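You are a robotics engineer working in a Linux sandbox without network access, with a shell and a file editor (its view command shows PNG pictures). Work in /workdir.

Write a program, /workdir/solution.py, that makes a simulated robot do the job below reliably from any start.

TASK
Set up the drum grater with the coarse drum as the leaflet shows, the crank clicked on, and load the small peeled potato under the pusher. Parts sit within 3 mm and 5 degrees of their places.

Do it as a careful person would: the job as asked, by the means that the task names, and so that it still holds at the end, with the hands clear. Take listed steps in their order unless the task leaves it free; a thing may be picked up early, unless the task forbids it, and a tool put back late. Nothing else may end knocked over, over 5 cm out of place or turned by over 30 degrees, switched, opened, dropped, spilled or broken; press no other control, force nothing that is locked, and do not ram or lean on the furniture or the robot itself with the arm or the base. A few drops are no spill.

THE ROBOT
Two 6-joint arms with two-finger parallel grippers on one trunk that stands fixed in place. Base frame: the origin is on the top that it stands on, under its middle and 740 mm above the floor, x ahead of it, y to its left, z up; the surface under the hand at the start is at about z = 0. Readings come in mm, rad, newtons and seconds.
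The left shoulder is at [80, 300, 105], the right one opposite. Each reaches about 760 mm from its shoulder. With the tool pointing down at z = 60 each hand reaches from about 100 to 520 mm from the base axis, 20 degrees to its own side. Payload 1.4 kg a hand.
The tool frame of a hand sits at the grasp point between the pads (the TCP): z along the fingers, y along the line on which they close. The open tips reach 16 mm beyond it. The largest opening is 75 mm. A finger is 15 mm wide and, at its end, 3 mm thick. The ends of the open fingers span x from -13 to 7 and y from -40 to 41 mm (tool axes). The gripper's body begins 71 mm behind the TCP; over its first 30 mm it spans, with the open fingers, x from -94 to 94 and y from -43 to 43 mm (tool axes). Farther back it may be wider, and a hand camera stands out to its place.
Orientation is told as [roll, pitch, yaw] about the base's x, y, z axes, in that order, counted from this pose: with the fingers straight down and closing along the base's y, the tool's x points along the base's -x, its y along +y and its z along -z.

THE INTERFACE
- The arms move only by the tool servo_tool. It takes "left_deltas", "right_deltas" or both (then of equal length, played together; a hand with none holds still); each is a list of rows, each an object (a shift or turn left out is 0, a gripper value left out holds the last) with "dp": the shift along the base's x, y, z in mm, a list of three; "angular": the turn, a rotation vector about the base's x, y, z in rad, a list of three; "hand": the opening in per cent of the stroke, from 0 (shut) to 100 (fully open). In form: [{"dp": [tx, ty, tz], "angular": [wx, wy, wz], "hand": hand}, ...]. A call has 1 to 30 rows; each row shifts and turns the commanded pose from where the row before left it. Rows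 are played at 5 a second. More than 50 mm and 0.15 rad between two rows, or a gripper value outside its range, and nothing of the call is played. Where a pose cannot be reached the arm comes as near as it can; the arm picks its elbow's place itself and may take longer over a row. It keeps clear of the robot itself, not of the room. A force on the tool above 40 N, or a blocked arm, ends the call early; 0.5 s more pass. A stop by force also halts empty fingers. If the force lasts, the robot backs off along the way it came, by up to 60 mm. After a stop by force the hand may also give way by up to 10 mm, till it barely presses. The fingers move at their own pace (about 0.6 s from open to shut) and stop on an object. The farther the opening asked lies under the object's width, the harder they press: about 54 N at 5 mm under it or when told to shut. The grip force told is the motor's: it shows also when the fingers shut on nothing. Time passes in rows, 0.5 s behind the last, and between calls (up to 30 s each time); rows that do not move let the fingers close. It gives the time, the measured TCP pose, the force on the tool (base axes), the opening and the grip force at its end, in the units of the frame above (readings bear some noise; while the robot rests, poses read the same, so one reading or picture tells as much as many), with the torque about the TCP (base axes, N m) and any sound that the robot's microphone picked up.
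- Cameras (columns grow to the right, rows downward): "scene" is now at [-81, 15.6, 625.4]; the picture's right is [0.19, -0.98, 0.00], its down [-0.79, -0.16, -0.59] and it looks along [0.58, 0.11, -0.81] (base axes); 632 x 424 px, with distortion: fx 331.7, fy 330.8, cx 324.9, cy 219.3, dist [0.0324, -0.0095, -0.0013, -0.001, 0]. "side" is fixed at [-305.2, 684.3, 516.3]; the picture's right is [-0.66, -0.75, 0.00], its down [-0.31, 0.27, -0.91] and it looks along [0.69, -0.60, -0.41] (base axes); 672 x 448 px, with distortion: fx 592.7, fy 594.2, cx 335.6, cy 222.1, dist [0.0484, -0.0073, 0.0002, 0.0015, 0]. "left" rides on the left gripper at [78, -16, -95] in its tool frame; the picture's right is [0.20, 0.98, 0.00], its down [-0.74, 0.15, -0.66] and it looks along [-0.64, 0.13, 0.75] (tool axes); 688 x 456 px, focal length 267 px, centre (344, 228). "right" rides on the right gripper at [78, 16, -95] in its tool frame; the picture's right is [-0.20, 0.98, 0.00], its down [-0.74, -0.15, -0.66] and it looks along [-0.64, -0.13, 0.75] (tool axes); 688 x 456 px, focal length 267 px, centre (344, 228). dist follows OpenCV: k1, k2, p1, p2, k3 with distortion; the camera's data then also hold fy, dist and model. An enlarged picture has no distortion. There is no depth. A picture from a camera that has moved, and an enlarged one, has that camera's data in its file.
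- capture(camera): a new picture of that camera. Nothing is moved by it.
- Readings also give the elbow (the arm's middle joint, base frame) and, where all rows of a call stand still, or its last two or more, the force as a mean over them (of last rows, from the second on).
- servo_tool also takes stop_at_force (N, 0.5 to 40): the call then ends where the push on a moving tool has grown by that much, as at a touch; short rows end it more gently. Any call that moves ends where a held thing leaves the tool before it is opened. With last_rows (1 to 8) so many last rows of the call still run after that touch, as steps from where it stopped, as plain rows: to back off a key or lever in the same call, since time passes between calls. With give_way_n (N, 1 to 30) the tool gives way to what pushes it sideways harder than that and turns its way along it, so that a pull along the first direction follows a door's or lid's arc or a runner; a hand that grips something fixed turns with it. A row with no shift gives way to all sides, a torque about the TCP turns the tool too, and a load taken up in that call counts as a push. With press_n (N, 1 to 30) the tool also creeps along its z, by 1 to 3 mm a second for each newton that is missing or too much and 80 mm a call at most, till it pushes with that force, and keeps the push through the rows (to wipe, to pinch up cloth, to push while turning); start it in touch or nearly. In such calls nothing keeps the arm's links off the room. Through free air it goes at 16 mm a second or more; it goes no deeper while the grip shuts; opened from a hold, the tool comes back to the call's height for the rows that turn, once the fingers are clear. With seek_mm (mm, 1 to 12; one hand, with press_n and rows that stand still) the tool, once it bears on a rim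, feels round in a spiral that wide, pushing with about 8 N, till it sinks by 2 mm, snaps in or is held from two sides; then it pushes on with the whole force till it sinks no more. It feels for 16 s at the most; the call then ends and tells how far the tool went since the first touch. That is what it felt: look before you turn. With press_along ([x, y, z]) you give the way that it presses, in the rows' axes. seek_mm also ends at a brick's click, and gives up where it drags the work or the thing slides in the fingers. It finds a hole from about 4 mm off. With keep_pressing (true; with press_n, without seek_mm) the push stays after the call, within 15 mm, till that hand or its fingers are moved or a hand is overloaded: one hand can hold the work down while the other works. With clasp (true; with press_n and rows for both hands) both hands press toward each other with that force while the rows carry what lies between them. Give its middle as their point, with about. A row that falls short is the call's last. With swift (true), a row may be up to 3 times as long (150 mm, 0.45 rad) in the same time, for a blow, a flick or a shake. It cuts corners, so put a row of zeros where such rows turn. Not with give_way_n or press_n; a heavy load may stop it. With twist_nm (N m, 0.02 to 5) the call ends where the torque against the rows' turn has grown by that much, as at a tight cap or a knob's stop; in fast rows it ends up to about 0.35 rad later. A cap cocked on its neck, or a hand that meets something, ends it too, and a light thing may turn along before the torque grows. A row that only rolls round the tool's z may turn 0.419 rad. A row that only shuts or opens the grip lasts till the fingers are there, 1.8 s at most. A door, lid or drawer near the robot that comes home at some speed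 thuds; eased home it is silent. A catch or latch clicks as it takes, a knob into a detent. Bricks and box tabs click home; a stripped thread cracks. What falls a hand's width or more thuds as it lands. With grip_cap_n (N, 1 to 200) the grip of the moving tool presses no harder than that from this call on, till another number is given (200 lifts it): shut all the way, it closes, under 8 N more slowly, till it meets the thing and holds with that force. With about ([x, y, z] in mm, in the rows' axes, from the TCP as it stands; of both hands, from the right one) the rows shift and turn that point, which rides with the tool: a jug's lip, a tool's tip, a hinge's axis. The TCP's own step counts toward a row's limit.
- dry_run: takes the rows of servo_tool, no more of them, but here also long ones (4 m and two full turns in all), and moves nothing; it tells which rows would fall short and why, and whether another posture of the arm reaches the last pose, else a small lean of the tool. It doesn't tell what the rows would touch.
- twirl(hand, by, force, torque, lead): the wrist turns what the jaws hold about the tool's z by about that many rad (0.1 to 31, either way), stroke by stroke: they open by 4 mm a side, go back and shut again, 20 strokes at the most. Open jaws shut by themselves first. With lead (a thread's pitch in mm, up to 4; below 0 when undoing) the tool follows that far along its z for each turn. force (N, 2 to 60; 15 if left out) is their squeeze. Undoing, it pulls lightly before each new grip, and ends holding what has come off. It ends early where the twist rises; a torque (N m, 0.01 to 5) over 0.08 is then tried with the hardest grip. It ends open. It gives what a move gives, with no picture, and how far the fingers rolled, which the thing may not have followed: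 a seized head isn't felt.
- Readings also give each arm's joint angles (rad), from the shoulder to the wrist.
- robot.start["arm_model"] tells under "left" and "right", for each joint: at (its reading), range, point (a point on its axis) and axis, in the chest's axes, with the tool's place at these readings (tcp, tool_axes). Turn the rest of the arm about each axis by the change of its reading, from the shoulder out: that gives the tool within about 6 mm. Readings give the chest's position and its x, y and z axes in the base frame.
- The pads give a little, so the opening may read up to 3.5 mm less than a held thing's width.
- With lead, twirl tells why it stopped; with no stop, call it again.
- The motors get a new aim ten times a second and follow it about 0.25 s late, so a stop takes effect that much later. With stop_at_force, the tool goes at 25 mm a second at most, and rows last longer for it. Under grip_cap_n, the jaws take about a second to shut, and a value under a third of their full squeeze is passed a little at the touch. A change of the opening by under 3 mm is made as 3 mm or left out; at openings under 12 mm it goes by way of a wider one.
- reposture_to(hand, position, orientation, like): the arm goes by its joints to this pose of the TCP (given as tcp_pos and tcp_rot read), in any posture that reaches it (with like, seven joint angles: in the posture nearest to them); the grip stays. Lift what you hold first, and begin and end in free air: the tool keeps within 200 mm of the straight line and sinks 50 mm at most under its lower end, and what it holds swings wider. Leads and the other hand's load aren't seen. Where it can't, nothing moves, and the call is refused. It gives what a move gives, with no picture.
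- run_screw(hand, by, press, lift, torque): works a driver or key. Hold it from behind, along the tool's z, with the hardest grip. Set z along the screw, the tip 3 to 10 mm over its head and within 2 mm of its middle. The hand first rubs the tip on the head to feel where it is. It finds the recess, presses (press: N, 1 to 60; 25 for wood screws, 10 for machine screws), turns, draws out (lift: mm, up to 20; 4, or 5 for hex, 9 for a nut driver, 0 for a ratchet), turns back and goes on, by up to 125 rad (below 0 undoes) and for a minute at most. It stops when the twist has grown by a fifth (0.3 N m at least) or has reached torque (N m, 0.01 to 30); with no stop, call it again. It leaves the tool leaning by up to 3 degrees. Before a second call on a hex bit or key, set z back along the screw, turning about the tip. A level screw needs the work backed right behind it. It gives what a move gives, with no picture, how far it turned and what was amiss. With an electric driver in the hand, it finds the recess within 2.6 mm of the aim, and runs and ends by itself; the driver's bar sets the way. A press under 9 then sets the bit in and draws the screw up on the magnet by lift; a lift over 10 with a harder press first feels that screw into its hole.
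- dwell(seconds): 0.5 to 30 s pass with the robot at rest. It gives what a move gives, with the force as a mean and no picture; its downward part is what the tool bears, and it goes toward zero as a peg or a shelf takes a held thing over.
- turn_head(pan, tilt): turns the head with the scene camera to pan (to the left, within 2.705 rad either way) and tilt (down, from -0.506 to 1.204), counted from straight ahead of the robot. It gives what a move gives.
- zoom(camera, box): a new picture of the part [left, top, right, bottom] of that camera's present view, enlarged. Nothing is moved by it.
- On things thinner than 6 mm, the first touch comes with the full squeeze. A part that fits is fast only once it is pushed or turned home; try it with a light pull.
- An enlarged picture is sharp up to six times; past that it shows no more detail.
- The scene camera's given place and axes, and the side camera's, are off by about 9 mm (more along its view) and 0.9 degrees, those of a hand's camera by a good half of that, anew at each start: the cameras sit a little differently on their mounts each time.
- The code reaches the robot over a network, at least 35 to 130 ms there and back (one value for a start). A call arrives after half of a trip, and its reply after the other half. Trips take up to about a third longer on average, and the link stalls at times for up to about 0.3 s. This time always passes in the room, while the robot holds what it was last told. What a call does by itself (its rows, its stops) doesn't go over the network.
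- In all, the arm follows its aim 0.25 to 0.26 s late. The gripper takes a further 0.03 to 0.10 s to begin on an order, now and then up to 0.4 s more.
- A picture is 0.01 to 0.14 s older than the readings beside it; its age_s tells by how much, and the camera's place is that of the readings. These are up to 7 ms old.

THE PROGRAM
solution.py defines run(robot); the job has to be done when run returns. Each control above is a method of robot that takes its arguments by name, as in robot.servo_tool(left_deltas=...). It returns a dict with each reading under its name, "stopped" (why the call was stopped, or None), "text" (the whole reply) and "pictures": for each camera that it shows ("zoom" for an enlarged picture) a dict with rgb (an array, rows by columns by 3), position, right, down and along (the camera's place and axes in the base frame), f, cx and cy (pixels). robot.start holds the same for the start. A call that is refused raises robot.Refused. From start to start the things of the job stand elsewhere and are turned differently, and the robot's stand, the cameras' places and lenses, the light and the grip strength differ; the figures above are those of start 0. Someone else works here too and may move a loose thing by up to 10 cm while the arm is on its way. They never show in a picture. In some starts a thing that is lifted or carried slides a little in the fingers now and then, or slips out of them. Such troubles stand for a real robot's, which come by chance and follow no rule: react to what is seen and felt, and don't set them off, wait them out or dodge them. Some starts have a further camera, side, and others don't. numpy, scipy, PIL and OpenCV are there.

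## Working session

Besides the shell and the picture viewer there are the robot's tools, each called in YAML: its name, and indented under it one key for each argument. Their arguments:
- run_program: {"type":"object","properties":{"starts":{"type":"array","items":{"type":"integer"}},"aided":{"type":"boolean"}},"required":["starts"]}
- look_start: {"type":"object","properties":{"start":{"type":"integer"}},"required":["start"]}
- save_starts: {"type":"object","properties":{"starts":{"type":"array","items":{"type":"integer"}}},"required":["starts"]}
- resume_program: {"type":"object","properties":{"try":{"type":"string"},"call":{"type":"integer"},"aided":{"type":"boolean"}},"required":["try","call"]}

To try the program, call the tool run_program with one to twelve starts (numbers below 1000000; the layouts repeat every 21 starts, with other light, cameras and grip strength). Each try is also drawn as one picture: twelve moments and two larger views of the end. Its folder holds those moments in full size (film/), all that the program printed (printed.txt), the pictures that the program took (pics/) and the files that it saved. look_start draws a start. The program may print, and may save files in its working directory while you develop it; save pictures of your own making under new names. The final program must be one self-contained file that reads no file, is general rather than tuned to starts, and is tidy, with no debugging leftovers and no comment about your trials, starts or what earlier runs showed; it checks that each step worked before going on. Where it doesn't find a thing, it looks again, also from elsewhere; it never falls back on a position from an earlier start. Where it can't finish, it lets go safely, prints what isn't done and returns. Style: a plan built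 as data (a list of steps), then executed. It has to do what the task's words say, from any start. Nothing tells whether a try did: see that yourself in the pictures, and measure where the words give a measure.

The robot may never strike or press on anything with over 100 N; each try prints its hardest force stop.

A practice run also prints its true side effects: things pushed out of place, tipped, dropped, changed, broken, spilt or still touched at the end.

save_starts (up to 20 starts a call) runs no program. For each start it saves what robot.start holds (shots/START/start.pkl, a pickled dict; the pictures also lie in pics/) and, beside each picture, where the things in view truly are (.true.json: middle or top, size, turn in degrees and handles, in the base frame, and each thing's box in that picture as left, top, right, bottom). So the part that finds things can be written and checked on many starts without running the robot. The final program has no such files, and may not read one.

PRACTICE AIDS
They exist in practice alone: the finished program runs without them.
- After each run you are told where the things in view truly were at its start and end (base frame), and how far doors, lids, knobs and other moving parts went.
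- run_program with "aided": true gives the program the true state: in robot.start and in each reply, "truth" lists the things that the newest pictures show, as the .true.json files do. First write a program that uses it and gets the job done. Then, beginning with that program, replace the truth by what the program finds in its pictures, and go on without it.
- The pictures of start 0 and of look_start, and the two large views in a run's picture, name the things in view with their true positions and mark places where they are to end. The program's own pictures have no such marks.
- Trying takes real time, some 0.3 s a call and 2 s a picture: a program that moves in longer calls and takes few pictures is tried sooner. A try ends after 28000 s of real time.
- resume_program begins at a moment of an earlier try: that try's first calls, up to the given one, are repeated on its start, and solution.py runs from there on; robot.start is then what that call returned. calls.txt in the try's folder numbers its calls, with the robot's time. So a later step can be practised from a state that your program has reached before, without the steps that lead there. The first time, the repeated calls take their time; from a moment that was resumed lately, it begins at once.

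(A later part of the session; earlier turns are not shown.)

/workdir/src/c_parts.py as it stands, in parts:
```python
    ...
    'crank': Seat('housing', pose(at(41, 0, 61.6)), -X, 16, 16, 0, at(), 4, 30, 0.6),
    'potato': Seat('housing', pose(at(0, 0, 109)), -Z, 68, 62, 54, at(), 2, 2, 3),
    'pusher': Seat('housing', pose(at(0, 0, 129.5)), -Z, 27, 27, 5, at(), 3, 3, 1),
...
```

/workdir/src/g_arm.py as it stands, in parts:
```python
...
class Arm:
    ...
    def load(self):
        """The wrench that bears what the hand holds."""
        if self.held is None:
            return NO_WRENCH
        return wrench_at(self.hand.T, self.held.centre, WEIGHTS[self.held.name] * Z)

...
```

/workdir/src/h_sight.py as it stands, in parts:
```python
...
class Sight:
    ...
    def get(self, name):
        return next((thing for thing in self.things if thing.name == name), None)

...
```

```bash
cd /workdir; cat src/j_job.py src/k_plan.py
```

```text
# ----------------------------------------------------------------------------
# Skills
# ----------------------------------------------------------------------------

# Postures that keep the right arm out of the head's view; the second bares what the first hides.
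PARKED = np.array([[-1.65, -0.1, 1.55, 1.3, 0, 0], [-2.35, 0.25, 1.25, 1.4, 0, 0]])
SQUEEZE = {'potato': 5}
BASE_YAW = -90 * DEG            # the drum's side to the left, the crank's to the right, the pin's to the robot
BASE_REACH = (255, 320)         # how far ahead both hands get at all sides of the grater
SLIDING = slack((3, 1.2, 3), (2.5, 5, 2.5))
# Where a part is offered, try after try, beside the place at which its seat is seen.
PECKS = [(0, 0), (0, 0), (1.4, 0), (-1.4, 0), (0, 1.4), (0, -1.4), (1.8, 1.8), (-1.8, -1.8), (1.8, -1.8), (-1.8, 1.8)]


class Job:
    def __init__(self, robot):
        self.body = Body(robot)
        self.sight, self.arms = Sight(self.body), self.body.arms
        self.grips, self.exits, self.origins, self.is_clicked = {}, {}, {}, False

    # Moving about

    def obstacles(self, arm, *apart):
        other = self.arms[OTHER[arm.side]]
        things = [*self.sight.things, *self.sight.plates, *self.sight.cradles.values(), TRUNK, other.hand, other.links]
        return [t for t in things if t is not arm.held and t not in apart]

    def travel(self, arm, q):
        load = apply(arm.held.local, arm.held.shape.skin(14)) if arm.held else np.zeros((0, 3))
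        path = Space(arm.side, arm.opening, self.obstacles(arm), load, arm.shy).route(arm.q, q)
        if path is None:
            raise Trouble('the %s arm finds no free way' % arm.side)
        for posture in path:
            self.body.play({arm: arm.along_joints(posture)})

    def park(self, *arms, posture=0):
        for arm in arms:
            q = PARKED[posture] * (-SIDE[arm.side], 1, 1, 1, 1, 1)
            if np.abs(q - arm.q).max() > 0.1:
                self.travel(arm, q)

    def unfold(self):
        """Raises both hands clear of whatever lies under them, and swings them aside."""
        paths = {}
        for arm in self.arms.values():
            H = arm.hand.T
            across = np.cross(Z, unit((H[:3, 3] - column(arm.side)) * [1, 1, 0]))
            if H[2, 3] < 200:
                paths[arm] = arm.along_line(nudged(H, np.concatenate([(220 - H[2, 3]) * Z, -0.45 * across])), 14)
        if paths:
            self.body.play(paths)
        self.body.play({arm: arm.along_joints(PARKED[0] * (-SIDE[side], 1, 1, 1, 1, 1))
                        for side, arm in self.arms.items()})
        self.sight.calibrate_hands()

    def tidy_up(self):
        """Frees both hands from whatever they were at, and parks them."""
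        for arm in sorted(self.arms.values(), key=lambda a: a.held is None):
            if arm.held:
                self.put_back(arm)
            if arm in self.grips:
                self.body.relax(arm)
                self.body.fingers([arm], self.grips.pop(arm).opening, 20)
            self.leave(arm)
        self.park(*self.arms.values())

    def take_stock(self):
        """Looks over the whole table, a second time with the arms elsewhere if a part is missing."""
        self.tidy_up()
        for posture in range(len(PARKED)):
            self.park(*self.arms.values(), posture=posture)
            if not set(self.sight.survey()) & {'base', *SEATS}:
                break
        self.park(*self.arms.values())
        self.is_clicked = self.is_clicked and self.is_on('crank')

    # Looking

    def see(self, things, arm):
        """Looks at things from a hand and from the head, and makes sure that they are where they were."""
        around = [t for t in self.sight.things if t not in things
                  and (t.name in ('board', 'base') or on_seat(t) and t.name != 'potato')]
        if np.linalg.norm(arm.hand.slack[:3], 2) > 5:
            self.sight.look(things, [self.sight.head, arm.camera], around, wide=True)
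        return self.sight.look(things, [self.sight.head, arm.camera], around)

    def check_hold(self, arm, *others):
        """Looks how the part lies in the fingers, for it may have slid."""
        loosen(arm.held, SLIDING, at())
        self.see([arm.held, *others], arm)

    # Handling

    def reach(self, arm, thing, grip, within=1.6):
        """Brings the fingers to their places on a thing, by eye."""
        self.body.fingers([arm], grip.opening, 20)
        expected = thing.centre
        self.travel(arm, arm.solve(thing.T @ grip.local @ pose(-grip.back * Z)))
        self.grips[arm], self.exits[arm] = grip, [arm.hand.T]
        fit = self.see([thing], arm)
        if np.linalg.norm(thing.centre - expected) > 22 or not thing.parent and self.sight.turns_out_otherwise(thing, fit):
            raise Trouble('the %s lies otherwise than it seemed' % thing.name)
        spare = 0
        for back in (grip.back - 12, 0, 0):
            T = thing.T @ grip.local @ pose(-back * Z)
            if gap(arm.hand.T, T @ pose(-spare * Z))[0] < within:
                break
            if self.body.settle(arm, T @ pose(-spare * Z)) > 2.2 and not back:
                spare = 1.5
                self.body.line(arm, arm.hand.T @ pose(-6 * Z), 3)
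                self.body.settle(arm, T @ pose(-spare * Z))
            self.see([thing], arm)

    def close_on(self, arm, thing, grip, force):
        self.body.fingers([arm], 0, force)
        LOG.append('opening %.1f' % arm.opening)  # DEV
        if not grip.width - 5 < arm.opening < grip.width + 4:
            raise Trouble('the fingers did not close on the %s' % thing.name)

    def pick(self, arm, thing, grip):
        self.reach(arm, thing, grip)
        self.close_on(arm, thing, grip, SQUEEZE.get(thing.name, 200))
        self.origins[arm], self.exits[arm] = (thing.T, arm.hand.T), [shifted(arm.hand.T, LIFT * Z)]
        thing.attach(arm.hand)
        thing.slack, arm.held = np.zeros((6, 6)), thing
        self.leave(arm)
        self.check_hold(arm)

    def leave(self, arm):
        """Takes a hand out into free air by the way that it came."""
        for T in self.exits.pop(arm, ()):
            self.body.line(arm, T, 5, partly=True)

    def let_go(self, arm, parent=None):
        thing, arm.held = arm.held, None
        if thing:
            thing.attach(parent)
            thing.slack = np.zeros((6, 6))
            loosen(thing, slack(2, 2.5))
        self.exits[arm] = [arm.hand.T @ pose(-self.grips[arm].back * Z)]
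        self.body.relax(arm)
        self.body.fingers([arm], self.grips.pop(arm).opening, 20)
        self.leave(arm)

    def as_held(self, arm):
        return self.grips[arm]._replace(local=inv(arm.held.local))

    def put_down(self, arm, T, look=True):
        """Sets the held part down at T."""
        thing = arm.held
        self.travel(arm, arm.solve(shifted(T, LIFT * Z) @ inv(thing.local)))
        if look:
            self.check_hold(arm)
        self.exits[arm] = [arm.hand.T]
        self.body.settle(arm, shifted(T, (7 if look else 30) * Z) @ inv(thing.local))
        lead = apply(thing.local, thing.shape.centre)
        self.body.advance(arm, shifted(T, -6 * Z) @ inv(thing.local), -Z, lead, lambda left: 2, lambda left: 0.5)
        self.let_go(arm)
        loosen(thing, slack((5, 5, 2), (4, 4, 8)))

    def put_back(self, arm):
        """Returns a part to where it was taken from, unless it has left the fingers or sticks on its seat."""
        thing, width = arm.held, self.grips[arm].width
        is_seen = arm.opening > width - 5 and succeeds(self.check_hold, arm)
        if not is_seen and arm.opening < max(width - 5, 3):
            arm.held = None
            return self.sight.forget(thing)
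        for T in self.exits.pop(arm, ()):
            way = unit(T[:3, 3] - arm.hand.T[:3, 3])
            if self.body.advance(arm, T, way, at(), lambda left: 8, lambda left: 0.3) > 12:
                self.let_go(arm)
                return self.sight.forget(thing)
        origin, hand = self.origins[arm]
        cost = prospects(arm, thing.name, [self.as_held(arm)], origin[None], LIFT * Z, self.obstacles(arm), 0.1)
        if is_seen and np.isfinite(cost).all():
            self.put_down(arm, origin)
        else:
            self.put_down(arm, hand @ thing.local, look=False)
        self.sight.forget(thing)

    def free_spots(self, thing):
        """A few places, far apart, where a thing can be set down."""
        radius, spots = np.linalg.norm(np.sort(thing.shape.half)[1:]) + 8, []
        others = [t for t in self.sight.things + self.sight.plates + [TRUNK] if t is not thing and t.name != 'board']
        grid = [at(x, y) for x in range(110, 440, 25) for y in range(-480, 481, 25)]
        grid = np.array([spot + self.sight.level(spot) * Z for spot in grid])
        room = np.min([t.shape.height_over(apply(inv(t.T), grid + 15 * Z), 200) for t in others], 0)
        for spot in grid[np.argsort(-np.minimum(room, 120) + 0.1 * np.abs(grid[:, 1]))][:(room > radius).sum()]:
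            if len(spots) < 5 and all(np.linalg.norm(spot - s) > 130 for s in spots) and self.sight.is_bare(spot, radius):
                spots.append(spot)
        if thing.name == 'housing' and thing.T[2, 2] > 0.99:
            spots.append(at(*thing.centre[:2], self.sight.level(thing.centre)))
        return spots

    def fetch(self, name):
        """Gets a part into a hand in such a way that it can go to its seat; gives the arm."""
        for _ in range(4):
            thing, parent = self.sight[name], self.sight[SEATS[name].on]
            self.sight.note_cradle(thing)
            obstacles = {arm: self.obstacles(arm, thing) for arm in self.arms.values()}
            arm, grip, start, rest = choose(thing, parent.T, obstacles, lambda: self.free_spots(thing))
            thing.attach(None, start)
            self.pick(arm, thing, grip)
            if rest is None:
                return arm
            self.put_down(arm, rest)
            self.see([thing], arm)
            self.park(arm)
        raise Trouble('no grip on the %s leads to its place' % name)

    def insert(self, arm, backer=None):
        """Brings the held part before its seat, lines it up by eye and feels it in; gives how far short it ends."""
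        thing = arm.held
        seat, parent = SEATS[thing.name], self.sight[SEATS[thing.name].on]
        ends, extra, back = goals(thing.name, parent.T)
        cost = prospects(arm, thing.name, [self.as_held(arm)], ends, back, self.obstacles(arm), 0.3)[:, 0] + extra
        if not np.isfinite(cost.min()):
            raise Trouble('the %s lies askew in the fingers' % thing.name)
        end = inv(parent.T) @ ends[cost.argmin()]

        def hand_at(distance):
            return parent.T @ shifted(end, (seat.short - distance) * seat.way) @ inv(thing.local)

        def lead():
            return apply(thing.local, seat.lead)

        self.travel(arm, arm.solve(hand_at(seat.clear + STAND_OFF)))
        self.exits[arm] = [arm.hand.T]
        self.check_hold(arm, parent)
        across, over = np.eye(3)[seat.way == 0], 0 if seat.short else 5
        entry = seat.touch - seat.short + over
        for peck in PECKS:
            aside, way = parent.T[:3, :3] @ (peck @ across), parent.T[:3, :3] @ seat.way
            for distance in (5, 5, 5) if any(peck) else (10, 5, 5, 5):
                self.body.settle(arm, shifted(hand_at(seat.touch + distance), aside), lead(), way)
                self.see([thing, parent], arm)
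                T = shifted(hand_at(seat.touch + distance), aside)
                off = np.linalg.norm(np.cross(apply(T, lead()) - apply(arm.hand.T, lead()), way))
                LOG.append('off %.1f %.1f' % (off, gap(T, arm.hand.T)[1] / DEG))  # DEV
                if distance < 10 and off < 1.0 and gap(T, arm.hand.T)[1] < 1.5 * DEG:
                    break
            left = self.body.advance(arm, shifted(hand_at(seat.short - over), aside), way, lead(),
                                     lambda d: seat.nudge if d > entry - 5 or d < over - 1 and not backer else seat.push,
                                     lambda d: 1.0 if d > entry - 4 else 0.3, backer) - over
            LOG.append('left %.1f' % left)  # DEV
            if left < max(4, 0.5 * (seat.touch - seat.short)):
                return left
            self.body.relax(arm)
            self.body.line(arm, shifted(arm.hand.T, (left + seat.short - seat.touch - 8) * way), 4)
            self.check_hold(arm, parent)
        raise Trouble('the %s does not go in' % thing.name)

    def approach(self, thing, ways, poses, travel, sides=SIDE):
        """The best arm and way of those given to take hold of a seated part; the part is turned to suit it."""
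        costs = {side: prospects(self.arms[side], thing.name, ways(side), poses, travel,
                                 self.obstacles(self.arms[side], thing)) for side in sides}
        side = min(sides, key=lambda s: costs[s].min())
        if not np.isfinite(costs[side].min()):
            raise Trouble('no hand gets at the %s' % thing.name)
        start, k = np.unravel_index(costs[side].argmin(), costs[side].shape)
        thing.attach(thing.parent, poses[start])
        return self.arms[side], ways(side)[k]

    def bear_on(self, thing, sides=SIDE):
        """Brings the fingertips of a hand just before the place where a part is pushed home; gives the arm."""
        way = thing.parent.T[:3, :3] @ SEATS[thing.name].way
        arm, grip = self.approach(thing, functools.partial(pushes, thing.name), variants(thing.name, thing.T),
                                  max(0, miss(thing)[0]) * way, sides)
        self.reach(arm, thing, grip._replace(local=shifted(grip.local, -6 * way @ thing.T[:3, :3])))
        self.exits[arm].insert(0, arm.hand.T)
        return arm

    def push(self, arm, thing, force, backer=None):
        """Pushes a part along its way with the fingertips till it goes no farther."""
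        way, short = thing.parent.T[:3, :3] @ SEATS[thing.name].way, max(0, miss(thing)[0])
        lead = apply(inv(arm.hand.T), apply(thing.T, self.grips[arm].point) - 6 * way)
        spare = 4 + 0.35 * force
        left = self.body.advance(arm, shifted(arm.hand.T, (6 + short + spare) * way), way, lead,
                                 lambda d: force, lambda d: 0.7, backer)
        thing.local = shifted(thing.local, np.clip(short + spare - left, 0, short) * SEATS[thing.name].way)
        reseat(thing, 0.7, 2.5)

    def brace_drum(self):
        """Bears on the drum's rim, so that the drum stays in while the crank is pushed on; gives the arm."""
        backer = self.bear_on(self.sight['drum'], ['left'])
        self.push(backer, self.sight['drum'], 2)
        return backer

    # The steps

    def base_way(self, base):
        """Poses through which the base can slide and turn to stand well for the work."""
        others = [t for t in self.sight.things + self.sight.plates + [TRUNK] if base not in t.lineage()]
        here, yaw = base.T[:3, 3], yaw_of(base.T)
        rim = base.shape.solids[0].corners[:24] * (1, 1, 0)
        rim = np.concatenate([np.linspace(rim, np.roll(rim, 1, 0), 7).reshape(-1, 3)[::2] + h * Z for h in (5, 30)])

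        def room(poses):
            points = apply(np.array(poses), rim).reshape(-1, 3)
            return np.min([t.shape.height_over(apply(inv(t.T), points)) for t in others], 0).reshape(len(poses), -1).min(1)

        def leg(a, b, yaw_a, yaw_b):
            count = int(max(np.linalg.norm(b - a) / 9, abs(yaw_b - yaw_a) / (9 * DEG))) + 1
            return [pose(a + t * (b - a), rot((yaw_a + t * (yaw_b - yaw_a)) * Z)) for t in np.arange(1, count + 1) / count]

        grid = here + np.array([at(x, y) for x in range(-120, 121, 8) for y in range(-104, 105, 8)])
        free = room([pose(spot, rot(BASE_YAW * Z)) for spot in grid])
        cost = (np.abs(grid[:, 0] - np.clip(grid[:, 0], *BASE_REACH)) + 3 * np.maximum(0, 22 - free)
                + 0.15 * np.linalg.norm(grid - here, axis=1) + np.where(free > 6, 0, 1e3))
        there, swing = grid[cost.argmin()], wrap(BASE_YAW - yaw)
        if abs(swing) < 12 * DEG and np.linalg.norm(there - here) < 28:
            return []
        best, least = None, room([base.T])[0] - 1
        for pivot in grid[np.argsort(np.linalg.norm(grid - here, axis=1) + np.linalg.norm(grid - there, axis=1))][:400:3]:
            for end in (yaw + swing, yaw + swing - math.copysign(2 * math.pi, swing))[:1 + (abs(swing) > 2.4)]:
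                turning = leg(pivot, pivot, yaw, end)
                way = leg(here, pivot, yaw, yaw) + turning + leg(pivot, there, end, end)
                worth = min(room(turning).min(), 16) - 0.12 * len(way)
                if (best is None or worth > best[0]) and room(way).min() > min(least, 5):
                    best = worth, way
        if best is None:
            raise Trouble('there is no room to turn the base')
        return best[1]

    def set_base(self, name):
        """Slides the base round by its post, most of its weight taken off."""
        base = self.sight[name]
        for _ in range(5):
            way, choices = self.base_way(base), []
            if not way:
                return
            for side, arm in self.arms.items():
                ways = [g for g in grips('base', side) if g.local[2, 2] < -0.75]
                cost = prospects(arm, 'base', ways, np.array([base.T] + way), at(), self.obstacles(arm, base))
                for grip, along in zip(ways, cost.T):
                    count = int(np.cumprod(np.isfinite(along)).sum())
                    choices.append((count - 0.5 * along[:count].max(initial=0), count, side, grip))
            _, count, side, grip = max(choices, key=lambda choice: choice[0])
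            if count < 2:
                raise Trouble('no hand can take the base by its post')
            arm = self.arms[side]
            self.reach(arm, base, grip, 2.5)
            self.close_on(arm, base, grip, 200)
            held = inv(base.T) @ arm.hand.T
            lift = wrench_at(arm.hand.T, apply(base.T, at(35)), 7 * Z)
            try:
                self.body.drag(arm, [T @ held for T in way[:count - 1] + way[count - 2:count - 1]],
                               lift * (1, 1, 1, 0, 0, 0), [0, 1, 5], np.array([12, 12, 1200]))
            finally:
                T = arm.hand.T @ inv(held)
                base.local = pose(T[:3, 3] * (1, 1, 0), rot(yaw_of(T) * Z))
                loosen(base, level_slack(4, 4))
            self.let_go(arm)
            self.see([base], arm)
            self.park(arm)
        raise Trouble('the base does not come round')

    def fit(self, name):
        """Puts a part on its seat."""
        arm = self.fetch(name)
        thing, seat = arm.held, SEATS[name]
        self.insert(arm)
        self.let_go(arm, self.sight[seat.on])
        if seat.way[2]:
            thing.local = shifted(thing.local, miss(thing)[0] * seat.way)
        if name != 'potato':
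            reseat(thing, 0.5, 1 if name == 'bowl' else 2.5)
            self.see([thing, thing.parent], arm)

    def push_home(self, name):
        thing = self.sight[name]
        arm = self.bear_on(thing)
        self.push(arm, thing, SEATS[name].push)
        self.body.relax(arm)
        self.leave(arm)
        self.see([thing, thing.parent], arm)

    def slide_on_crank(self, name):
        """Pushes the crank on by its knob, against the other hand."""
        arm = self.fetch(name)
        crank, backer, clicks = arm.held, self.brace_drum(), self.body.clicks
        self.insert(arm, backer)
        self.is_clicked = self.body.clicks > clicks
        self.body.relax(arm, backer)
        self.let_go(arm, self.sight['housing'])
        self.sight.forget(crank)

    def click_crank(self, name):
        """Pushes the crank's hub with the fingertips, against the other hand, till it clicks or will go no farther."""
        backer, crank, clicks = self.brace_drum(), self.sight[name], self.body.clicks
        arm = self.bear_on(crank, ['right'])
        self.push(arm, crank, SEATS[name].push + 4, backer)
        self.body.relax(arm, backer)
        self.leave(arm)
        self.see([crank, crank.parent], arm)
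        self.is_clicked = self.body.clicks > clicks or miss(crank)[0] < 1.2

    def hang_crank(self, name):
        """Takes the knob lightly and brings it right under the shaft."""
        crank = self.sight[name]

        def home():
            return crank.parent.T @ shifted(SEATS[name].local, -miss(crank)[0] * SEATS[name].way)

        def ways(side):
            return [grip for grip in grips(name, side) if abs(grip.local[1, 1]) > 0.45]

        arm, grip = self.approach(crank, ways, crank.T[None], apply(home(), KNOB) - apply(crank.T, KNOB))
        self.reach(arm, crank, grip)
        self.close_on(arm, crank, grip, 6)
        for _ in range(3):
            self.see([crank, crank.parent], arm)
            LOG.append('angle %.1f' % (miss(crank)[2] / DEG))  # DEV
            if miss(crank)[2] < 1.5 * DEG:
                break
            self.body.settle(arm, shifted(arm.hand.T, apply(home(), KNOB) - apply(crank.T, KNOB)))
            crank.attach(crank.parent, home())
            loosen(crank, slack(0, (3, 0, 0)))
        self.let_go(arm)
        self.see([crank, crank.parent], arm)

    # What has been reached

    def base_stands(self, name):
        base = self.sight.get(name)
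        return bool(base) and (any(thing.parent is base for thing in self.sight.things) or not self.base_way(base))

    def is_on(self, name):
        thing = self.sight.get(name)
        return bool(thing) and on_seat(thing)

    def is_home(self, name):
        if not self.is_on(name):
            return False
        along, across, angle = miss(self.sight[name])
        return along < (4 if name == 'pusher' else 2) and across < 2.3 and angle < 3 * DEG

    def has_clicked(self, name):
        return self.is_clicked
# ----------------------------------------------------------------------------
# The plan
# ----------------------------------------------------------------------------

# What a step is to do, how, with which part, how that is told, how often it is tried,
# and whether the later steps can go on without it.
Step = collections.namedtuple('Step', 'aim skill part is_done tries can_wait')
PLAN = [
    Step('turn the base to face the hands', Job.set_base, 'base', Job.base_stands, 4, True),
    Step('set the bowl on the base', Job.fit, 'bowl', Job.is_on, 6, False),
    Step('centre the bowl in its ring', Job.fit, 'bowl', Job.is_home, 3, True),
    Step('set the housing on the post', Job.fit, 'housing', Job.is_on, 6, False),
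    Step('press the housing down', Job.push_home, 'housing', Job.is_home, 2, True),
    Step('start the pin in its hole', Job.fit, 'pin', Job.is_on, 6, False),
    Step('push the pin home', Job.push_home, 'pin', Job.is_home, 4, True),
    Step('slide the coarse drum in', Job.fit, 'drum', Job.is_on, 6, False),
    Step('push the drum home', Job.push_home, 'drum', Job.is_home, 4, True),
    Step('push the crank on the shaft', Job.slide_on_crank, 'crank', Job.is_on, 6, False),
    Step('click the crank home', Job.click_crank, 'crank', Job.has_clicked, 3, True),
    Step('hang the crank straight down', Job.hang_crank, 'crank', Job.is_home, 3, True),
    Step('load the potato', Job.fit, 'potato', Job.is_on, 6, False),
    Step('set the pusher in the hopper', Job.fit, 'pusher', Job.is_on, 6, False),
    Step('ease the pusher down on the potato', Job.push_home, 'pusher', Job.is_home, 1, True),
]


def run(robot):
    job, tries = Job(robot), collections.Counter()
    succeeds(job.unfold)
    while any(succeeds(job.take_stock) for _ in range(4)):
        open_steps = [step for step in PLAN if not step.is_done(job, step.part)]
        step = next((s for s in open_steps if tries[s] < s.tries or not s.can_wait), None)
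        if step is None or tries[step] == step.tries:
            break
        tries[step] += 1
        succeeds(step.skill, job, step.part)
    for step in PLAN:
        if not step.is_done(job, step.part):
            print('Not done: %s.' % step.aim)
```

```bash
cd /workdir; cat src/dev_log.py src/dev_run.py src/dev_r2.py tools/t8.py tools/t10.py tools/build.py tools/lib.py
```

```text
import time, traceback, pickle
class Talk:
    def __init__(s,robot): s.r=robot; s.start=robot.start; s.Refused=robot.Refused; s.n=0; s.truth={t['name']:t for t in robot.start.get('truth',[])}; s.t=0
    def __getattr__(s,name):
        def f(**k):
            r=getattr(s.r,name)(**k); s.n+=1; s.t=r.get('time_s',s.t)
            odd=[l for l in r['text'].split('\n') if l and not l.startswith(('time_s','left_','right_','chest','head pan','truth')) and 'joints allow' not in l]
            if odd and name not in('capture','zoom'): LOG.append('<<%d %s>>'%(s.n,' | '.join(odd)[:300]))
            for t in r.get('truth',[]): s.truth[t['name']]=t
            return r
        return f
FILE=open('log.txt','w'); T0=time.time(); TALK=[None]; DEPTH=[0]; COUNT=[0]; LAST=[None]
def flush():
    if LOG: FILE.write('  '*DEPTH[0]+'. '+' '.join(map(str,LOG))+'\n'); LOG.clear(); FILE.flush()
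def say(*a):
    flush(); FILE.write('  '*DEPTH[0]+'[%d %.0fs %.0fr] '%(TALK[0].n,TALK[0].t,time.time()-T0)+' '.join(map(str,a))+'\n'); FILE.flush()
def brief(x):
    if isinstance(x,Arm): return x.side
    if isinstance(x,Frame): return x.name
    if isinstance(x,Grip): return 'grip(%s w%d back%d)'%(np.round(x.point),x.width,x.back)
    if isinstance(x,(str,int,float)): return str(x)
    return ''
def traced(cls,name):
    f=getattr(cls,name)
    def g(self,*a,**k):
        say(name,*map(brief,a)); DEPTH[0]+=1
        try: return f(self,*a,**k)
        except Trouble as e: say('TROUBLE',e); raise
        finally: flush(); DEPTH[0]-=1
    setattr(cls,name,g)
for n in 'take_stock pick put_down put_back insert bear_on push set_base fit push_home let_go slide_on_crank click_crank hang_crank'.split():
    if hasattr(Job,n): traced(Job,n)
def draw(view,things,scenery,tag):
    im=np.clip(view.rgb,0,255).astype(np.uint8)[...,::-1].copy()
    for t,ok in things:
        for p in Trace(view,t,scenery,260).pixels: cv2.circle(im,tuple(np.rint(p*16).astype(int).tolist()),10,(255,0,255) if ok else (0,255,255),-1,cv2.LINE_AA,4)
    cv2.imwrite('v%03d_%s.jpg'%(COUNT[0],tag),im,[cv2.IMWRITE_JPEG_QUALITY,88])
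_match=match
def match(slacks,scenery,views,things,around):
    frames=list(slacks[0])
    allf=list(dict.fromkeys([g for f in [*frames,*scenery] for g in f.lineage()])); ix=allf.index
    def sh(f):
        if f.shape is None: return None
        if isinstance(f.shape,Balls): return ('balls',f.shape.centres,f.shape.radii)
        if f.name.endswith('hand'): return ('hand',f.name.split()[0],round(2*np.abs(f.shape.solids[5].corners[:,1]).min()))
        return ('shape',[k for k,v in SHAPES.items() if v is f.shape][0])
    pickle.dump(dict(frames=[(f.name,f.local,f.slack,ix(f.parent) if f.parent else None,sh(f)) for f in allf],free=[{ix(f):S for f,S in c.items()} for c in slacks],scenery=list(map(ix,scenery)),
        things=list(map(ix,things)),around=list(map(ix,around)),truth=dict(TALK[0].truth),
        views=[(ix(v.camera),v.f,v.middle+0.5,v.white,cv2.imencode('.jpg',v.rgb,[cv2.IMWRITE_JPEG_QUALITY,97,cv2.IMWRITE_JPEG_SAMPLING_FACTOR,cv2.IMWRITE_JPEG_SAMPLING_FACTOR_444])[1]) for v in views]),open('look%03d.pkl'%COUNT[0],'wb'))
    r=_match(slacks,scenery,views,things,around); LAST[0]=r[0]; return r
def dump(self):
    pickle.dump(dict(call=TALK[0].n,things=[(t.name,t.T,t.parent and t.parent.name) for t in self.things],arms={a.side:(a.q,a.opening,a.camera.T,a.offset) for a in self.arms},head=self.head.T,head_slack=self.head.slack,cradles={k:v.T for k,v in self.cradles.items()}),open('state%03d.pkl'%COUNT[0],'wb'))
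_look=Sight.look
def look(self,things,cameras,around=(),wide=False):
    COUNT[0]+=1; before={f:f.T for f in [*things,*cameras]}
    views=[]; cu=self.close_up
    def close_up(c,t):
        v=cu(c,t)
        if v: views.append(v)
        return v
    self.close_up=close_up
    err=None
    try: fit=_look(self,things,cameras,around,wide)
    except Trouble as e: err=e; fit=LAST[0]
    finally: del self.close_up
    out=[]
    for v in views:
        draw(v,[(t,(v,t) in fit.pairs) for t in [*things,*around]],self.scenery(),v.camera.name)
        out.append(v.camera.name[0]+':'+','.join('%s%d'%(t.name[:3],100*s) for (w,t),s in fit.support.items() if w is v))
    c=cameras[-1]
    moved=['%s %.1f/%.1f'%(t.name[:3],np.linalg.norm(apply(inv(before[c])@before[t],t.shape.centre)-apply(inv(c.T)@t.T,t.shape.centre)),gap(inv(before[c])@before[t],inv(c.T)@t.T)[1]/DEG) for t in things[:2]]
    say('look',COUNT[0],*out,'|',*moved)
    dump(self)
    if err: raise err
    return fit
Sight.look=look
_survey=Sight.survey
def survey(self):
    r=_survey(self); COUNT[0]+=1; draw(self.view,[(t,1) for t in self.things],self.scenery(),'survey'); dump(self)
    say('survey',COUNT[0],'missing',r,*['%s%s'%(t.name[:3],('<%.1f %.1f %.1f>'%(miss(t)[0],miss(t)[1],miss(t)[2]/DEG)) if on_seat(t) else str(np.round(t.centre).astype(int).tolist()).replace(' ','')) for t in self.things if t.name not in FLAT[:2]])
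    return r
Sight.survey=survey
def restore(job,path):
    st=pickle.load(open(path,'rb')); S=job.sight
    S.view=S.panorama(); S.head.local=st['head']; S.head.slack=st.get('head_slack',slack(1.5,0.15))
    S.things=[Frame(n,T,SHAPES[n]) for n,T,p in st['things']]
    for t,(n,T,p) in zip(S.things,st['things']):
        if p: t.attach(S[p],T)
        loosen(t,level_slack(1,0.5) if n in FLAT else slack(1,1))
    for n,T in st.get('cradles',{}).items(): S.cradles[n]=Frame('cradle',T,CRADLES[n])
    job.__dict__.update(st.get('job',{}))
_run=run
def run(robot):
    TALK[0]=robot=Talk(robot)
    try: _run(robot)
    except Exception:
        say(traceback.format_exc()); print(traceback.format_exc()[-600:])
    say('end')
def snap(job,*cams):
    for c in cams: job.body.robot.capture(camera=c)
def run(robot):
    TALK[0]=robot=Talk(robot)
    try:
        job=Job(robot); job.unfold()
        say('mounts')
        restore(job,'/workdir/runs/020_start0/state052.pkl'); S=job.sight
        say([(t.name,t.parent and t.parent.name, np.round(miss(t),2) if t.parent else '') for t in S.things])
        arm=job.fetch('crank'); drum=S['drum']; crank=S['crank']
        backer=job.bear_on(drum,['left']); say('travel',job.push(backer,drum,3))
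        job.insert(arm,backer)
        say('heard',job.body.heard)
        job.body.play({arm:[arm.q],backer:[backer.q]},{backer:wrench_at(backer.hand.T,drum.centre,3*drum.T[:3,0])})
        job.check_hold(arm,S['housing']); say('crank',np.round(step_to(SEATS['crank'].local,inv(S['housing'].T)@crank.T)*[1,1,1,57,57,57],1))
        job.let_go(arm,S['housing'])
        for k in range(2):
            job.body.robot.zoom(camera='scene',box=[270,130,420,230]); snap(job,'right'); job.body.robot.dwell(seconds=2)
        job.stop_pushing(backer,drum)
        job.park(arm,backer)
        job.body.robot.zoom(camera='scene',box=[270,130,420,230])
    except Exception:
        say(traceback.format_exc()); print(traceback.format_exc()[-600:])
    say('end')
from lib import *
import pickle
use(globals(),'a_geom','b_shape','c_parts','d_view','e_fit','f_space','g_arm','h_sight','i_grasp')
def world(n):
    th=[Frame(k,T,SHAPES[k]) for k,T in pickle.load(open('/workdir/view/things_%s.pkl'%n,'rb'))]
    fixed=[TRUNK]+[Frame(s+' plate',pose(column(s)*[1,1,0]),SHAPES['plate']) for s in SIDE]
    return th,fixed
def describe(side,H):
    q,room=inverse(side,H)
    return 'z%s x%s room %.2f'%(np.round(H[:3,2],1),np.round(H[:3,0],1),room)
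A=collections.namedtuple('A','side shy'); ARMS=[A(s,0) for s in SIDE]
def cradles(th):
    return [Frame('cradle',pose(t.T[:3,3]*(1,1,0),rot(yaw_of(t.T)*Z)),CRADLES[t.name]) for t in th if t.name in CRADLES]
if __name__=='__main__':
  for n,bx in itertools.product(sys.argv[1].split(','),map(float,sys.argv[2:])):
    th,fixed=world(n); get=lambda k:[t for t in th if t.name==k][0]
    fixed+=cradles(th)
    y=np.mean([t.T[1,3] for t in th if t.name=='board'])
    get('base').local=pose((bx,y,0),rot(-Z*math.pi/2)); short=[]
    for name,seat in SEATS.items():
        if not any(t.name==name for t in th): continue
        thing=get(name); P=get(seat.on).T; t0=time.time(); line=''
        for leg in range(4):
            obs={s:[t for t in th if t is not thing]+fixed for s in ARMS}
            try: arm,g,start,rest=choose(thing,P,obs,lambda:[at(*thing.centre[:2],np.round(apply(thing.T,thing.shape.corners)[:,2].min(),-1)),at(120,150),at(120,-150)])
            except Trouble as e: line+=str(e); short.append(name+' NONE'); break
            side=arm.side; short.append(('%s '%name[:3] if leg==0 else '>')+side[0]+('%.1f'%(LOG[-1][1]+LOG[-1][2]) if rest is None else '%.1f'%LOG[-1][1]))
            line+=' %s %s w%d %s cost %s'%(side,np.round(g.point),g.width,describe(side,start@g.local),np.round(LOG[-1],1))
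            if rest is None:
                ends,extra,back=goals(name,P); c=prospects(arm,name,[g],ends,back,obs[arm])[:,0]+extra
                line+='\n        -> '+describe(side,ends[c.argmin()]@g.local)+' extra %.1f'%extra[c.argmin()]; break
            thing.local=rest; line+='\n        rest at %s'%np.round(thing.centre)
        thing.local=P@seat.local
        if os.environ.get('V'): print('  ',name,line,'%.1fs'%(time.time()-t0))
    print(n,bx,round(y),' '.join(short),flush=True)
from t8 import *
n=sys.argv[1]; name=sys.argv[2]
th,fixed=world(n); get=lambda k:[t for t in th if t.name==k][0]
fixed+=cradles(th)
y=np.mean([t.T[1,3] for t in th if t.name=='board'])
get('base').local=pose((float(sys.argv[3]),y,0),rot(-Z*math.pi/2))
for k,seat in SEATS.items():
    if k==name: break
    get(k).local=get(seat.on).T@seat.local
thing=get(name); P=get(SEATS[name].on).T
print([(t.name,np.round(t.centre)) for t in th]); print(np.round(thing.T,2))
obs=[t for t in th if t is not thing]+fixed
for arm in ARMS:
    ways=grips(name,arm.side); starts=variants(name,thing.T); ends,extra,back=goals(name,P)
    f=prospects(arm,name,ways,starts,LIFT*Z,obs); l=(prospects(arm,name,ways,ends,back,obs)+extra[:,None])
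    print(arm.side,len(ways),'first ok',np.isfinite(f.min(0)).sum(),'last ok',np.isfinite(l.min(0)).sum())
    for k,w in enumerate(ways):
        if np.isfinite(f[:,k].min()) or np.isfinite(l[:,k].min()):
            print('  ',np.round(w.point),'z',np.round(w.local[:3,2],2),'x',np.round(w.local[:3,0],1),'first %.1f last %.1f'%(f[:,k].min(),l[:,k].min()))
import sys
open('/workdir/solution.py','w').write('\n\n'.join(open(f'/workdir/src/{n}.py').read().strip('\n')+'\n' for n in sys.argv[1:]))
import sys,os,time
sys.path.insert(0,'/workdir/tools')
def source(*mods):
    return '\n\n'.join(open(f'/workdir/src/{n}.py').read() for n in mods)
def use(g,*mods):
    for n in mods: exec(compile(open(f'/workdir/src/{n}.py').read(),f'/workdir/src/{n}.py','exec'),g)
SURVEYS=['013_start%d'%k for k in (0,1,2,24,4,5,6,28,8,9,10,11)]+['014_start%d'%k for k in (12,15,16,17)]
```

```bash
cd /workdir; sed -i "s/-Z, 68, 62, 54, at(), 2, 2, 3)/-Z, 70, 64, 58, at(), 2, 2, 3)/" src/c_parts.py; cd tools; export OMP_NUM_THREADS=1; (python t8.py 0,2,4,9,10,11,17 270 & python t8.py 1,24,5,6,28,8,12,15,16 255; wait)
```

```text
1 255.0 -126 bow l2.6 hou l2.6 pin r3.1 >l8.9 dru l5.7 cra r8.9 pot l7.2 pus r3.4
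0 270.0 32 bow l2.6 hou r2.4 pin l6.7 dru l6.8 cra r4.2 >r8.9 pot l3.1 >r5.7 pus r3.3
2 270.0 22 bow l2.6 hou l2.4 pin l8.0 dru l8.8 cra r8.1 pot l7.8 pus r3.3
24 255.0 -125 bow l2.6 hou r1.1 >l2.6 pin r5.7 >l6.9 dru l5.7 cra r8.3 pot l6.1 pus r3.4
4 270.0 27 bow l2.6 hou r1.1 >l2.4 pin l6.9 dru l6.7 cra r8.0 pot l5.9 pus r3.4
9 270.0 26 bow l2.6 hou l2.5 pin l6.8 dru l6.8 cra r7.7 pot l5.9 pus r3.1
10 270.0 27 bow l2.6 hou l2.5 pin l6.4 dru l6.9 cra r8.3 pot l7.2 pus r3.1
5 255.0 -129 bow l2.6 hou r1.8 >l2.3 pin r3.0 >l8.9 dru l5.8 cra r8.2 pot l6.1
11 270.0 27 bow l2.6 hou r2.4 pin l6.6 dru l6.9 cra r8.3 pot l6.7 pus r3.2
17 270.0 22 bow l2.6 hou l2.5 pin l6.6 dru l6.8 cra r7.8 pot l6.1 pus r3.2
6 255.0 -136 bow l2.5 hou r3.7 >l2.4 pin r4.2 >l7.0 dru l5.7 cra r8.4 pot l6.5 pus r3.5
28 255.0 -139 bow l2.5 hou r1.1 >r1.3 >l3.5 pin r4.3 >l7.1 dru l5.7 cra r9.0 pot l6.2 pus r3.7
8 255.0 -136 bow l2.5 hou l2.3 >r3.8 >l2.4 pin r3.0 >l8.9 dru l5.7 cra r8.2 pot r7.6 pus r3.3
12 255.0 -133 bow l2.6 hou r4.0 >r1.6 >l2.3 pin r5.0 >l6.7 dru l5.7 cra r8.6 pot l6.1 pus r4.9
15 255.0 -127 bow l2.6 hou l1.9 >r2.0 >l2.5 pin r5.1 >l6.9 dru l5.7 cra r8.2 pot l6.4 pus r3.3
16 255.0 -129 bow l2.6 hou l2.4 pin r3.2 >l8.9 dru l5.7 cra r8.2 pot l6.2 pus r4.4
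```

```bash
cd /workdir/tools; export OMP_NUM_THREADS=1; python t10.py 0 potato 270 | head -40; python - <<'E'
import json,glob
for n in (0,1,2,5,8):
    for f in glob.glob('/workdir/shots/%d/pics/*scene*.true.json'%n):
        d=json.load(open(f))
        d=d if isinstance(d,list) else d.get('things',d)
        for t in d:
            if 'potato' in t['name'] or n==0: print(n,t)
E
```

```text
[('board', array([ 361., -211.,    5.])), ('board', array([358., 274.,   5.])), ('leaflet', array([605., 292., 136.])), ('leaflet', array([ 611., -172.,  136.])), ('base', array([270.,  32.,  52.])), ('drum', array([270., -17., 141.])), ('fine drum', array([408., 217.,  41.])), ('pusher', array([ 400., -301.,   45.])), ('potato', array([190., 336.,  21.])), ('crank', array([270., -82., 116.])), ('pin', array([266., -13.,  92.])), ('housing', array([270., -12., 158.])), ('bowl', array([270.,  68.,  37.]))]
[[ 1.0000e-02 -1.0000e+00  1.0000e-02  1.8951e+02]
 [ 1.0000e+00  1.0000e-02  5.0000e-02  3.3577e+02]
 [-5.0000e-02  1.0000e-02  1.0000e+00  2.1180e+01]
 [ 0.0000e+00  0.0000e+00  0.0000e+00  1.0000e+00]]
left 144 first ok 36 last ok 84
   [0. 0. 0.] z [1. 0. 0.] x [ 0.  0. -1.] first inf last 3.4
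   [0. 0. 0.] z [1. 0. 0.] x [0. 0. 1.] first inf last 3.4
   [0. 0. 0.] z [ 0.98  0.   -0.17] x [-0.2  0.  -1. ] first inf last 3.4
   [0. 0. 0.] z [ 0.94  0.   -0.34] x [-0.3  0.  -0.9] first inf last 3.8
   [0. 0. 0.] z [ 0.64  0.   -0.77] x [-0.8  0.  -0.6] first 6.2 last inf
   [0. 0. 0.] z [ 0.64  0.   -0.77] x [0.8 0.  0.6] first 3.8 last inf
   [0. 0. 0.] z [ 0.5   0.   -0.87] x [-0.9  0.  -0.5] first 4.9 last inf
   [0. 0. 0.] z [ 0.5   0.   -0.87] x [0.9 0.  0.5] first 3.0 last inf
   [0. 0. 0.] z [ 0.34  0.   -0.94] x [-0.9  0.  -0.3] first 4.3 last inf
   [0. 0. 0.] z [ 0.34  0.   -0.94] x [0.9 0.  0.3] first 3.1 last inf
   [0. 0. 0.] z [ 0.17  0.   -0.98] x [-1.   0.  -0.2] first 3.8 last inf
   [0. 0. 0.] z [ 0.17  0.   -0.98] x [1.  0.  0.2] first 3.4 last inf
   [0. 0. 0.] z [ 0.  0. -1.] x [-1.  0. -0.] first 3.5 last inf
   [0. 0. 0.] z [ 0.  0. -1.] x [1. 0. 0.] first 3.5 last inf
   [0. 0. 0.] z [-0.17  0.   -0.98] x [-1.   0.   0.2] first 3.4 last inf
   [0. 0. 0.] z [-0.17  0.   -0.98] x [ 1.   0.  -0.2] first 3.8 last inf
   [0. 0. 0.] z [-0.34  0.   -0.94] x [-0.9  0.   0.3] first 3.1 last inf
   [0. 0. 0.] z [-0.34  0.   -0.94] x [ 0.9  0.  -0.3] first 4.3 last inf
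   [0. 0. 0.] z [-0.5   0.   -0.87] x [-0.9  0.   0.5] first 3.0 last inf
   [0. 0. 0.] z [-0.5   0.   -0.87] x [ 0.9  0.  -0.5] first 4.9 last inf
   [0. 0. 0.] z [-0.64  0.   -0.77] x [-0.8  0.   0.6] first 3.8 last inf
   [0. 0. 0.] z [-0.64  0.   -0.77] x [ 0.8  0.  -0.6] first 6.2 last inf
   [0. 0. 0.] z [-0.94  0.   -0.34] x [ 0.3  0.  -0.9] first inf last 3.8
   [0. 0. 0.] z [-0.98  0.   -0.17] x [ 0.2  0.  -1. ] first inf last 3.4
   [0. 0. 0.] z [-1.  0. -0.] x [-0.  0.  1.] first inf last 3.4
   [0. 0. 0.] z [-1.  0. -0.] x [ 0.  0. -1.] first inf last 3.4
   [0. 0. 0.] z [-0.98  0.    0.17] x [0.2 0.  1. ] first inf last 3.4
   [0. 0. 0.] z [-0.94  0.    0.34] x [0.3 0.  0.9] first inf last 3.8
   [0. 0. 0.] z [-0.64  0.    0.77] x [0.8 0.  0.6] first 6.2 last inf
   [0. 0. 0.] z [-0.64  0.    0.77] x [-0.8  0.  -0.6] first 3.8 last inf
   [0. 0. 0.] z [-0.5   0.    0.87] x [0.9 0.  0.5] first 4.9 last inf
   [0. 0. 0.] z [-0.5   0.    0.87] x [-0.9  0.  -0.5] first 3.0 last inf
   [0. 0. 0.] z [-0.34  0.    0.94] x [0.9 0.  0.3] first 4.3 last inf
   [0. 0. 0.] z [-0.34  0.    0.94] x [-0.9  0.  -0.3] first 3.1 last inf
0 {'name': 'drum grater base', 'centre': [289.0, 38.0, 52.0], 'size': [190.0, 116.0, 104.0], 'yaw': 10.0, 'tilt': 0, 'foot_top_z': [0.0, 104.0], 'box': [321, 197, 378, 288]}
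0 {'name': 'small steel bowl', 'centre': [406.0, 346.0, 35.0], 'size': [100.0, 100.0, 48.0], 'yaw': -90.0, 'tilt': 0, 'foot_top_z': [10.0, 59.0], 'box': [207, 158, 251, 197]}
0 {'name': 'grater housing', 'centre': [433.0, -146.0, 88.0], 'size': [82.0, 62.0, 156.0], 'yaw': -128.0, 'tilt': 0, 'foot_top_z': [10.0, 166.0], 'box': [417, 146, 477, 218]}
0 {'name': 'locking pin', 'centre': [282.0, -155.0, 31.0], 'size': [18.0, 18.0, 74.0], 'yaw': -79.0, 'tilt': 70, 'foot_top_z': [8.0, 53.0], 'box': [437, 241, 447, 277]}
0 {'name': 'coarse grating drum', 'centre': [303.0, 216.0, 41.0], 'size': [59.0, 59.0, 107.0], 'yaw': 91.0, 'tilt': 90, 'foot_top_z': [11.0, 70.0], 'box': [241, 204, 294, 234]}
0 {'name': 'small peeled potato', 'centre': [190.0, 336.0, 20.0], 'size': [46.0, 42.0, 41.0], 'yaw': 83.0, 'tilt': 140, 'foot_top_z': [-10.0, 51.0], 'box': [193, 250, 213, 271]}
0 {'name': 'potato pusher', 'centre': [398.0, -300.0, 47.0], 'size': [58.0, 54.0, 74.0], 'yaw': -83.0, 'tilt': 0, 'foot_top_z': [10.0, 84.0], 'box': [491, 203, 532, 237]}
0 {'name': 'grater crank', 'centre': [315.0, -275.0, 21.0], 'size': [74.0, 22.0, 56.0], 'yaw': 7.0, 'tilt': 90, 'foot_top_z': [10.0, 32.0], 'box': [486, 241, 512, 273]}
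0 {'name': 'fine grating drum', 'centre': [408.0, 216.0, 41.0], 'size': [59.0, 59.0, 107.0], 'yaw': 91.0, 'tilt': 90, 'foot_top_z': [11.0, 70.0], 'box': [256, 170, 305, 198]}
0 {'name': 'drum board', 'centre': [358.0, 274.0, 12.0], 'size': [250.0, 230.0, 23.0], 'yaw': -90.0, 'tilt': 0, 'foot_top_z': [0.0, 24.0], 'box': [189, 169, 316, 257]}
0 {'name': 'housing board', 'centre': [361.0, -211.0, 13.0], 'size': [250.0, 230.0, 26.0], 'yaw': -83.0, 'tilt': 0, 'foot_top_z': [0.0, 26.0], 'box': [403, 194, 538, 289]}
0 {'name': 'drum grater leaflet', 'centre': [602.0, 294.0, 133.0], 'size': [420.0, 193.0, 265.0], 'yaw': -93.0, 'tilt': 0, 'foot_top_z': [0.0, 265.0], 'box': [182, 23, 359, 177]}
0 {'name': 'sev press leaflet', 'centre': [607.0, -173.0, 133.0], 'size': [420.0, 193.0, 265.0], 'yaw': -90.0, 'tilt': 0, 'foot_top_z': [0.0, 265.0], 'box': [362, 40, 575, 198]}
0 {'name': 'orange napkin', 'centre': [324.0, 519.0, 17.0], 'corners': [[304.0, 393.0, 0.0], [425.0, 587.0, 1.0], [304.0, 600.0, 7.0], [212.0, 513.0, 19.0]], 'top_z': 57.0, 'own_corners': [[425.0, 587.0, 1.0], [378.0, 512.0, 1.0], [258.0, 430.0, 1.0], [213.0, 533.0, 1.0]], 'lies_open': 0.28, 'box': [113, 190, 199, 242]}
1 {'name': 'small peeled potato', 'centre': [173.0, 69.0, 23.0], 'size': [46.0, 42.0, 41.0], 'yaw': -172.0, 'tilt': 19, 'foot_top_z': [-4.0, 50.0], 'box': [258, 256, 279, 279]}
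1 {'name': 'potato pusher', 'centre': [354.0, -474.0, 47.0], 'size': [58.0, 54.0, 74.0], 'yaw': -118.0, 'tilt': 0, 'foot_top_z': [10.0, 84.0], 'box': [467, 150, 500, 184]}
2 {'name': 'small peeled potato', 'centre': [196.0, 344.0, 31.0], 'size': [46.0, 42.0, 41.0], 'yaw': -70.0, 'tilt': 0, 'foot_top_z': [10.0, 51.0], 'box': [157, 238, 179, 258]}
2 {'name': 'potato pusher', 'centre': [341.0, -385.0, 42.0], 'size': [58.0, 54.0, 74.0], 'yaw': 131.0, 'tilt': 10, 'foot_top_z': [-1.0, 86.0], 'box': [457, 180, 494, 213]}
5 {'name': 'small peeled potato', 'centre': [201.0, 166.0, 31.0], 'size': [46.0, 42.0, 41.0], 'yaw': 178.0, 'tilt': 0, 'foot_top_z': [10.0, 51.0], 'box': [201, 268, 221, 288]}
5 {'name': 'potato pusher', 'centre': [216.0, -534.0, 42.0], 'size': [58.0, 54.0, 74.0], 'yaw': 56.0, 'tilt': 11, 'foot_top_z': [-1.0, 86.0], 'box': [431, 171, 459, 198]}
8 {'name': 'small peeled potato', 'centre': [171.0, 210.0, 20.0], 'size': [46.0, 42.0, 41.0], 'yaw': 20.0, 'tilt': 104, 'foot_top_z': [-5.0, 46.0], 'box': [189, 262, 211, 282]}
8 {'name': 'potato pusher', 'centre': [397.0, -537.0, 42.0], 'size': [58.0, 54.0, 74.0], 'yaw': 14.0, 'tilt': 17, 'foot_top_z': [-1.0, 85.0]}
```

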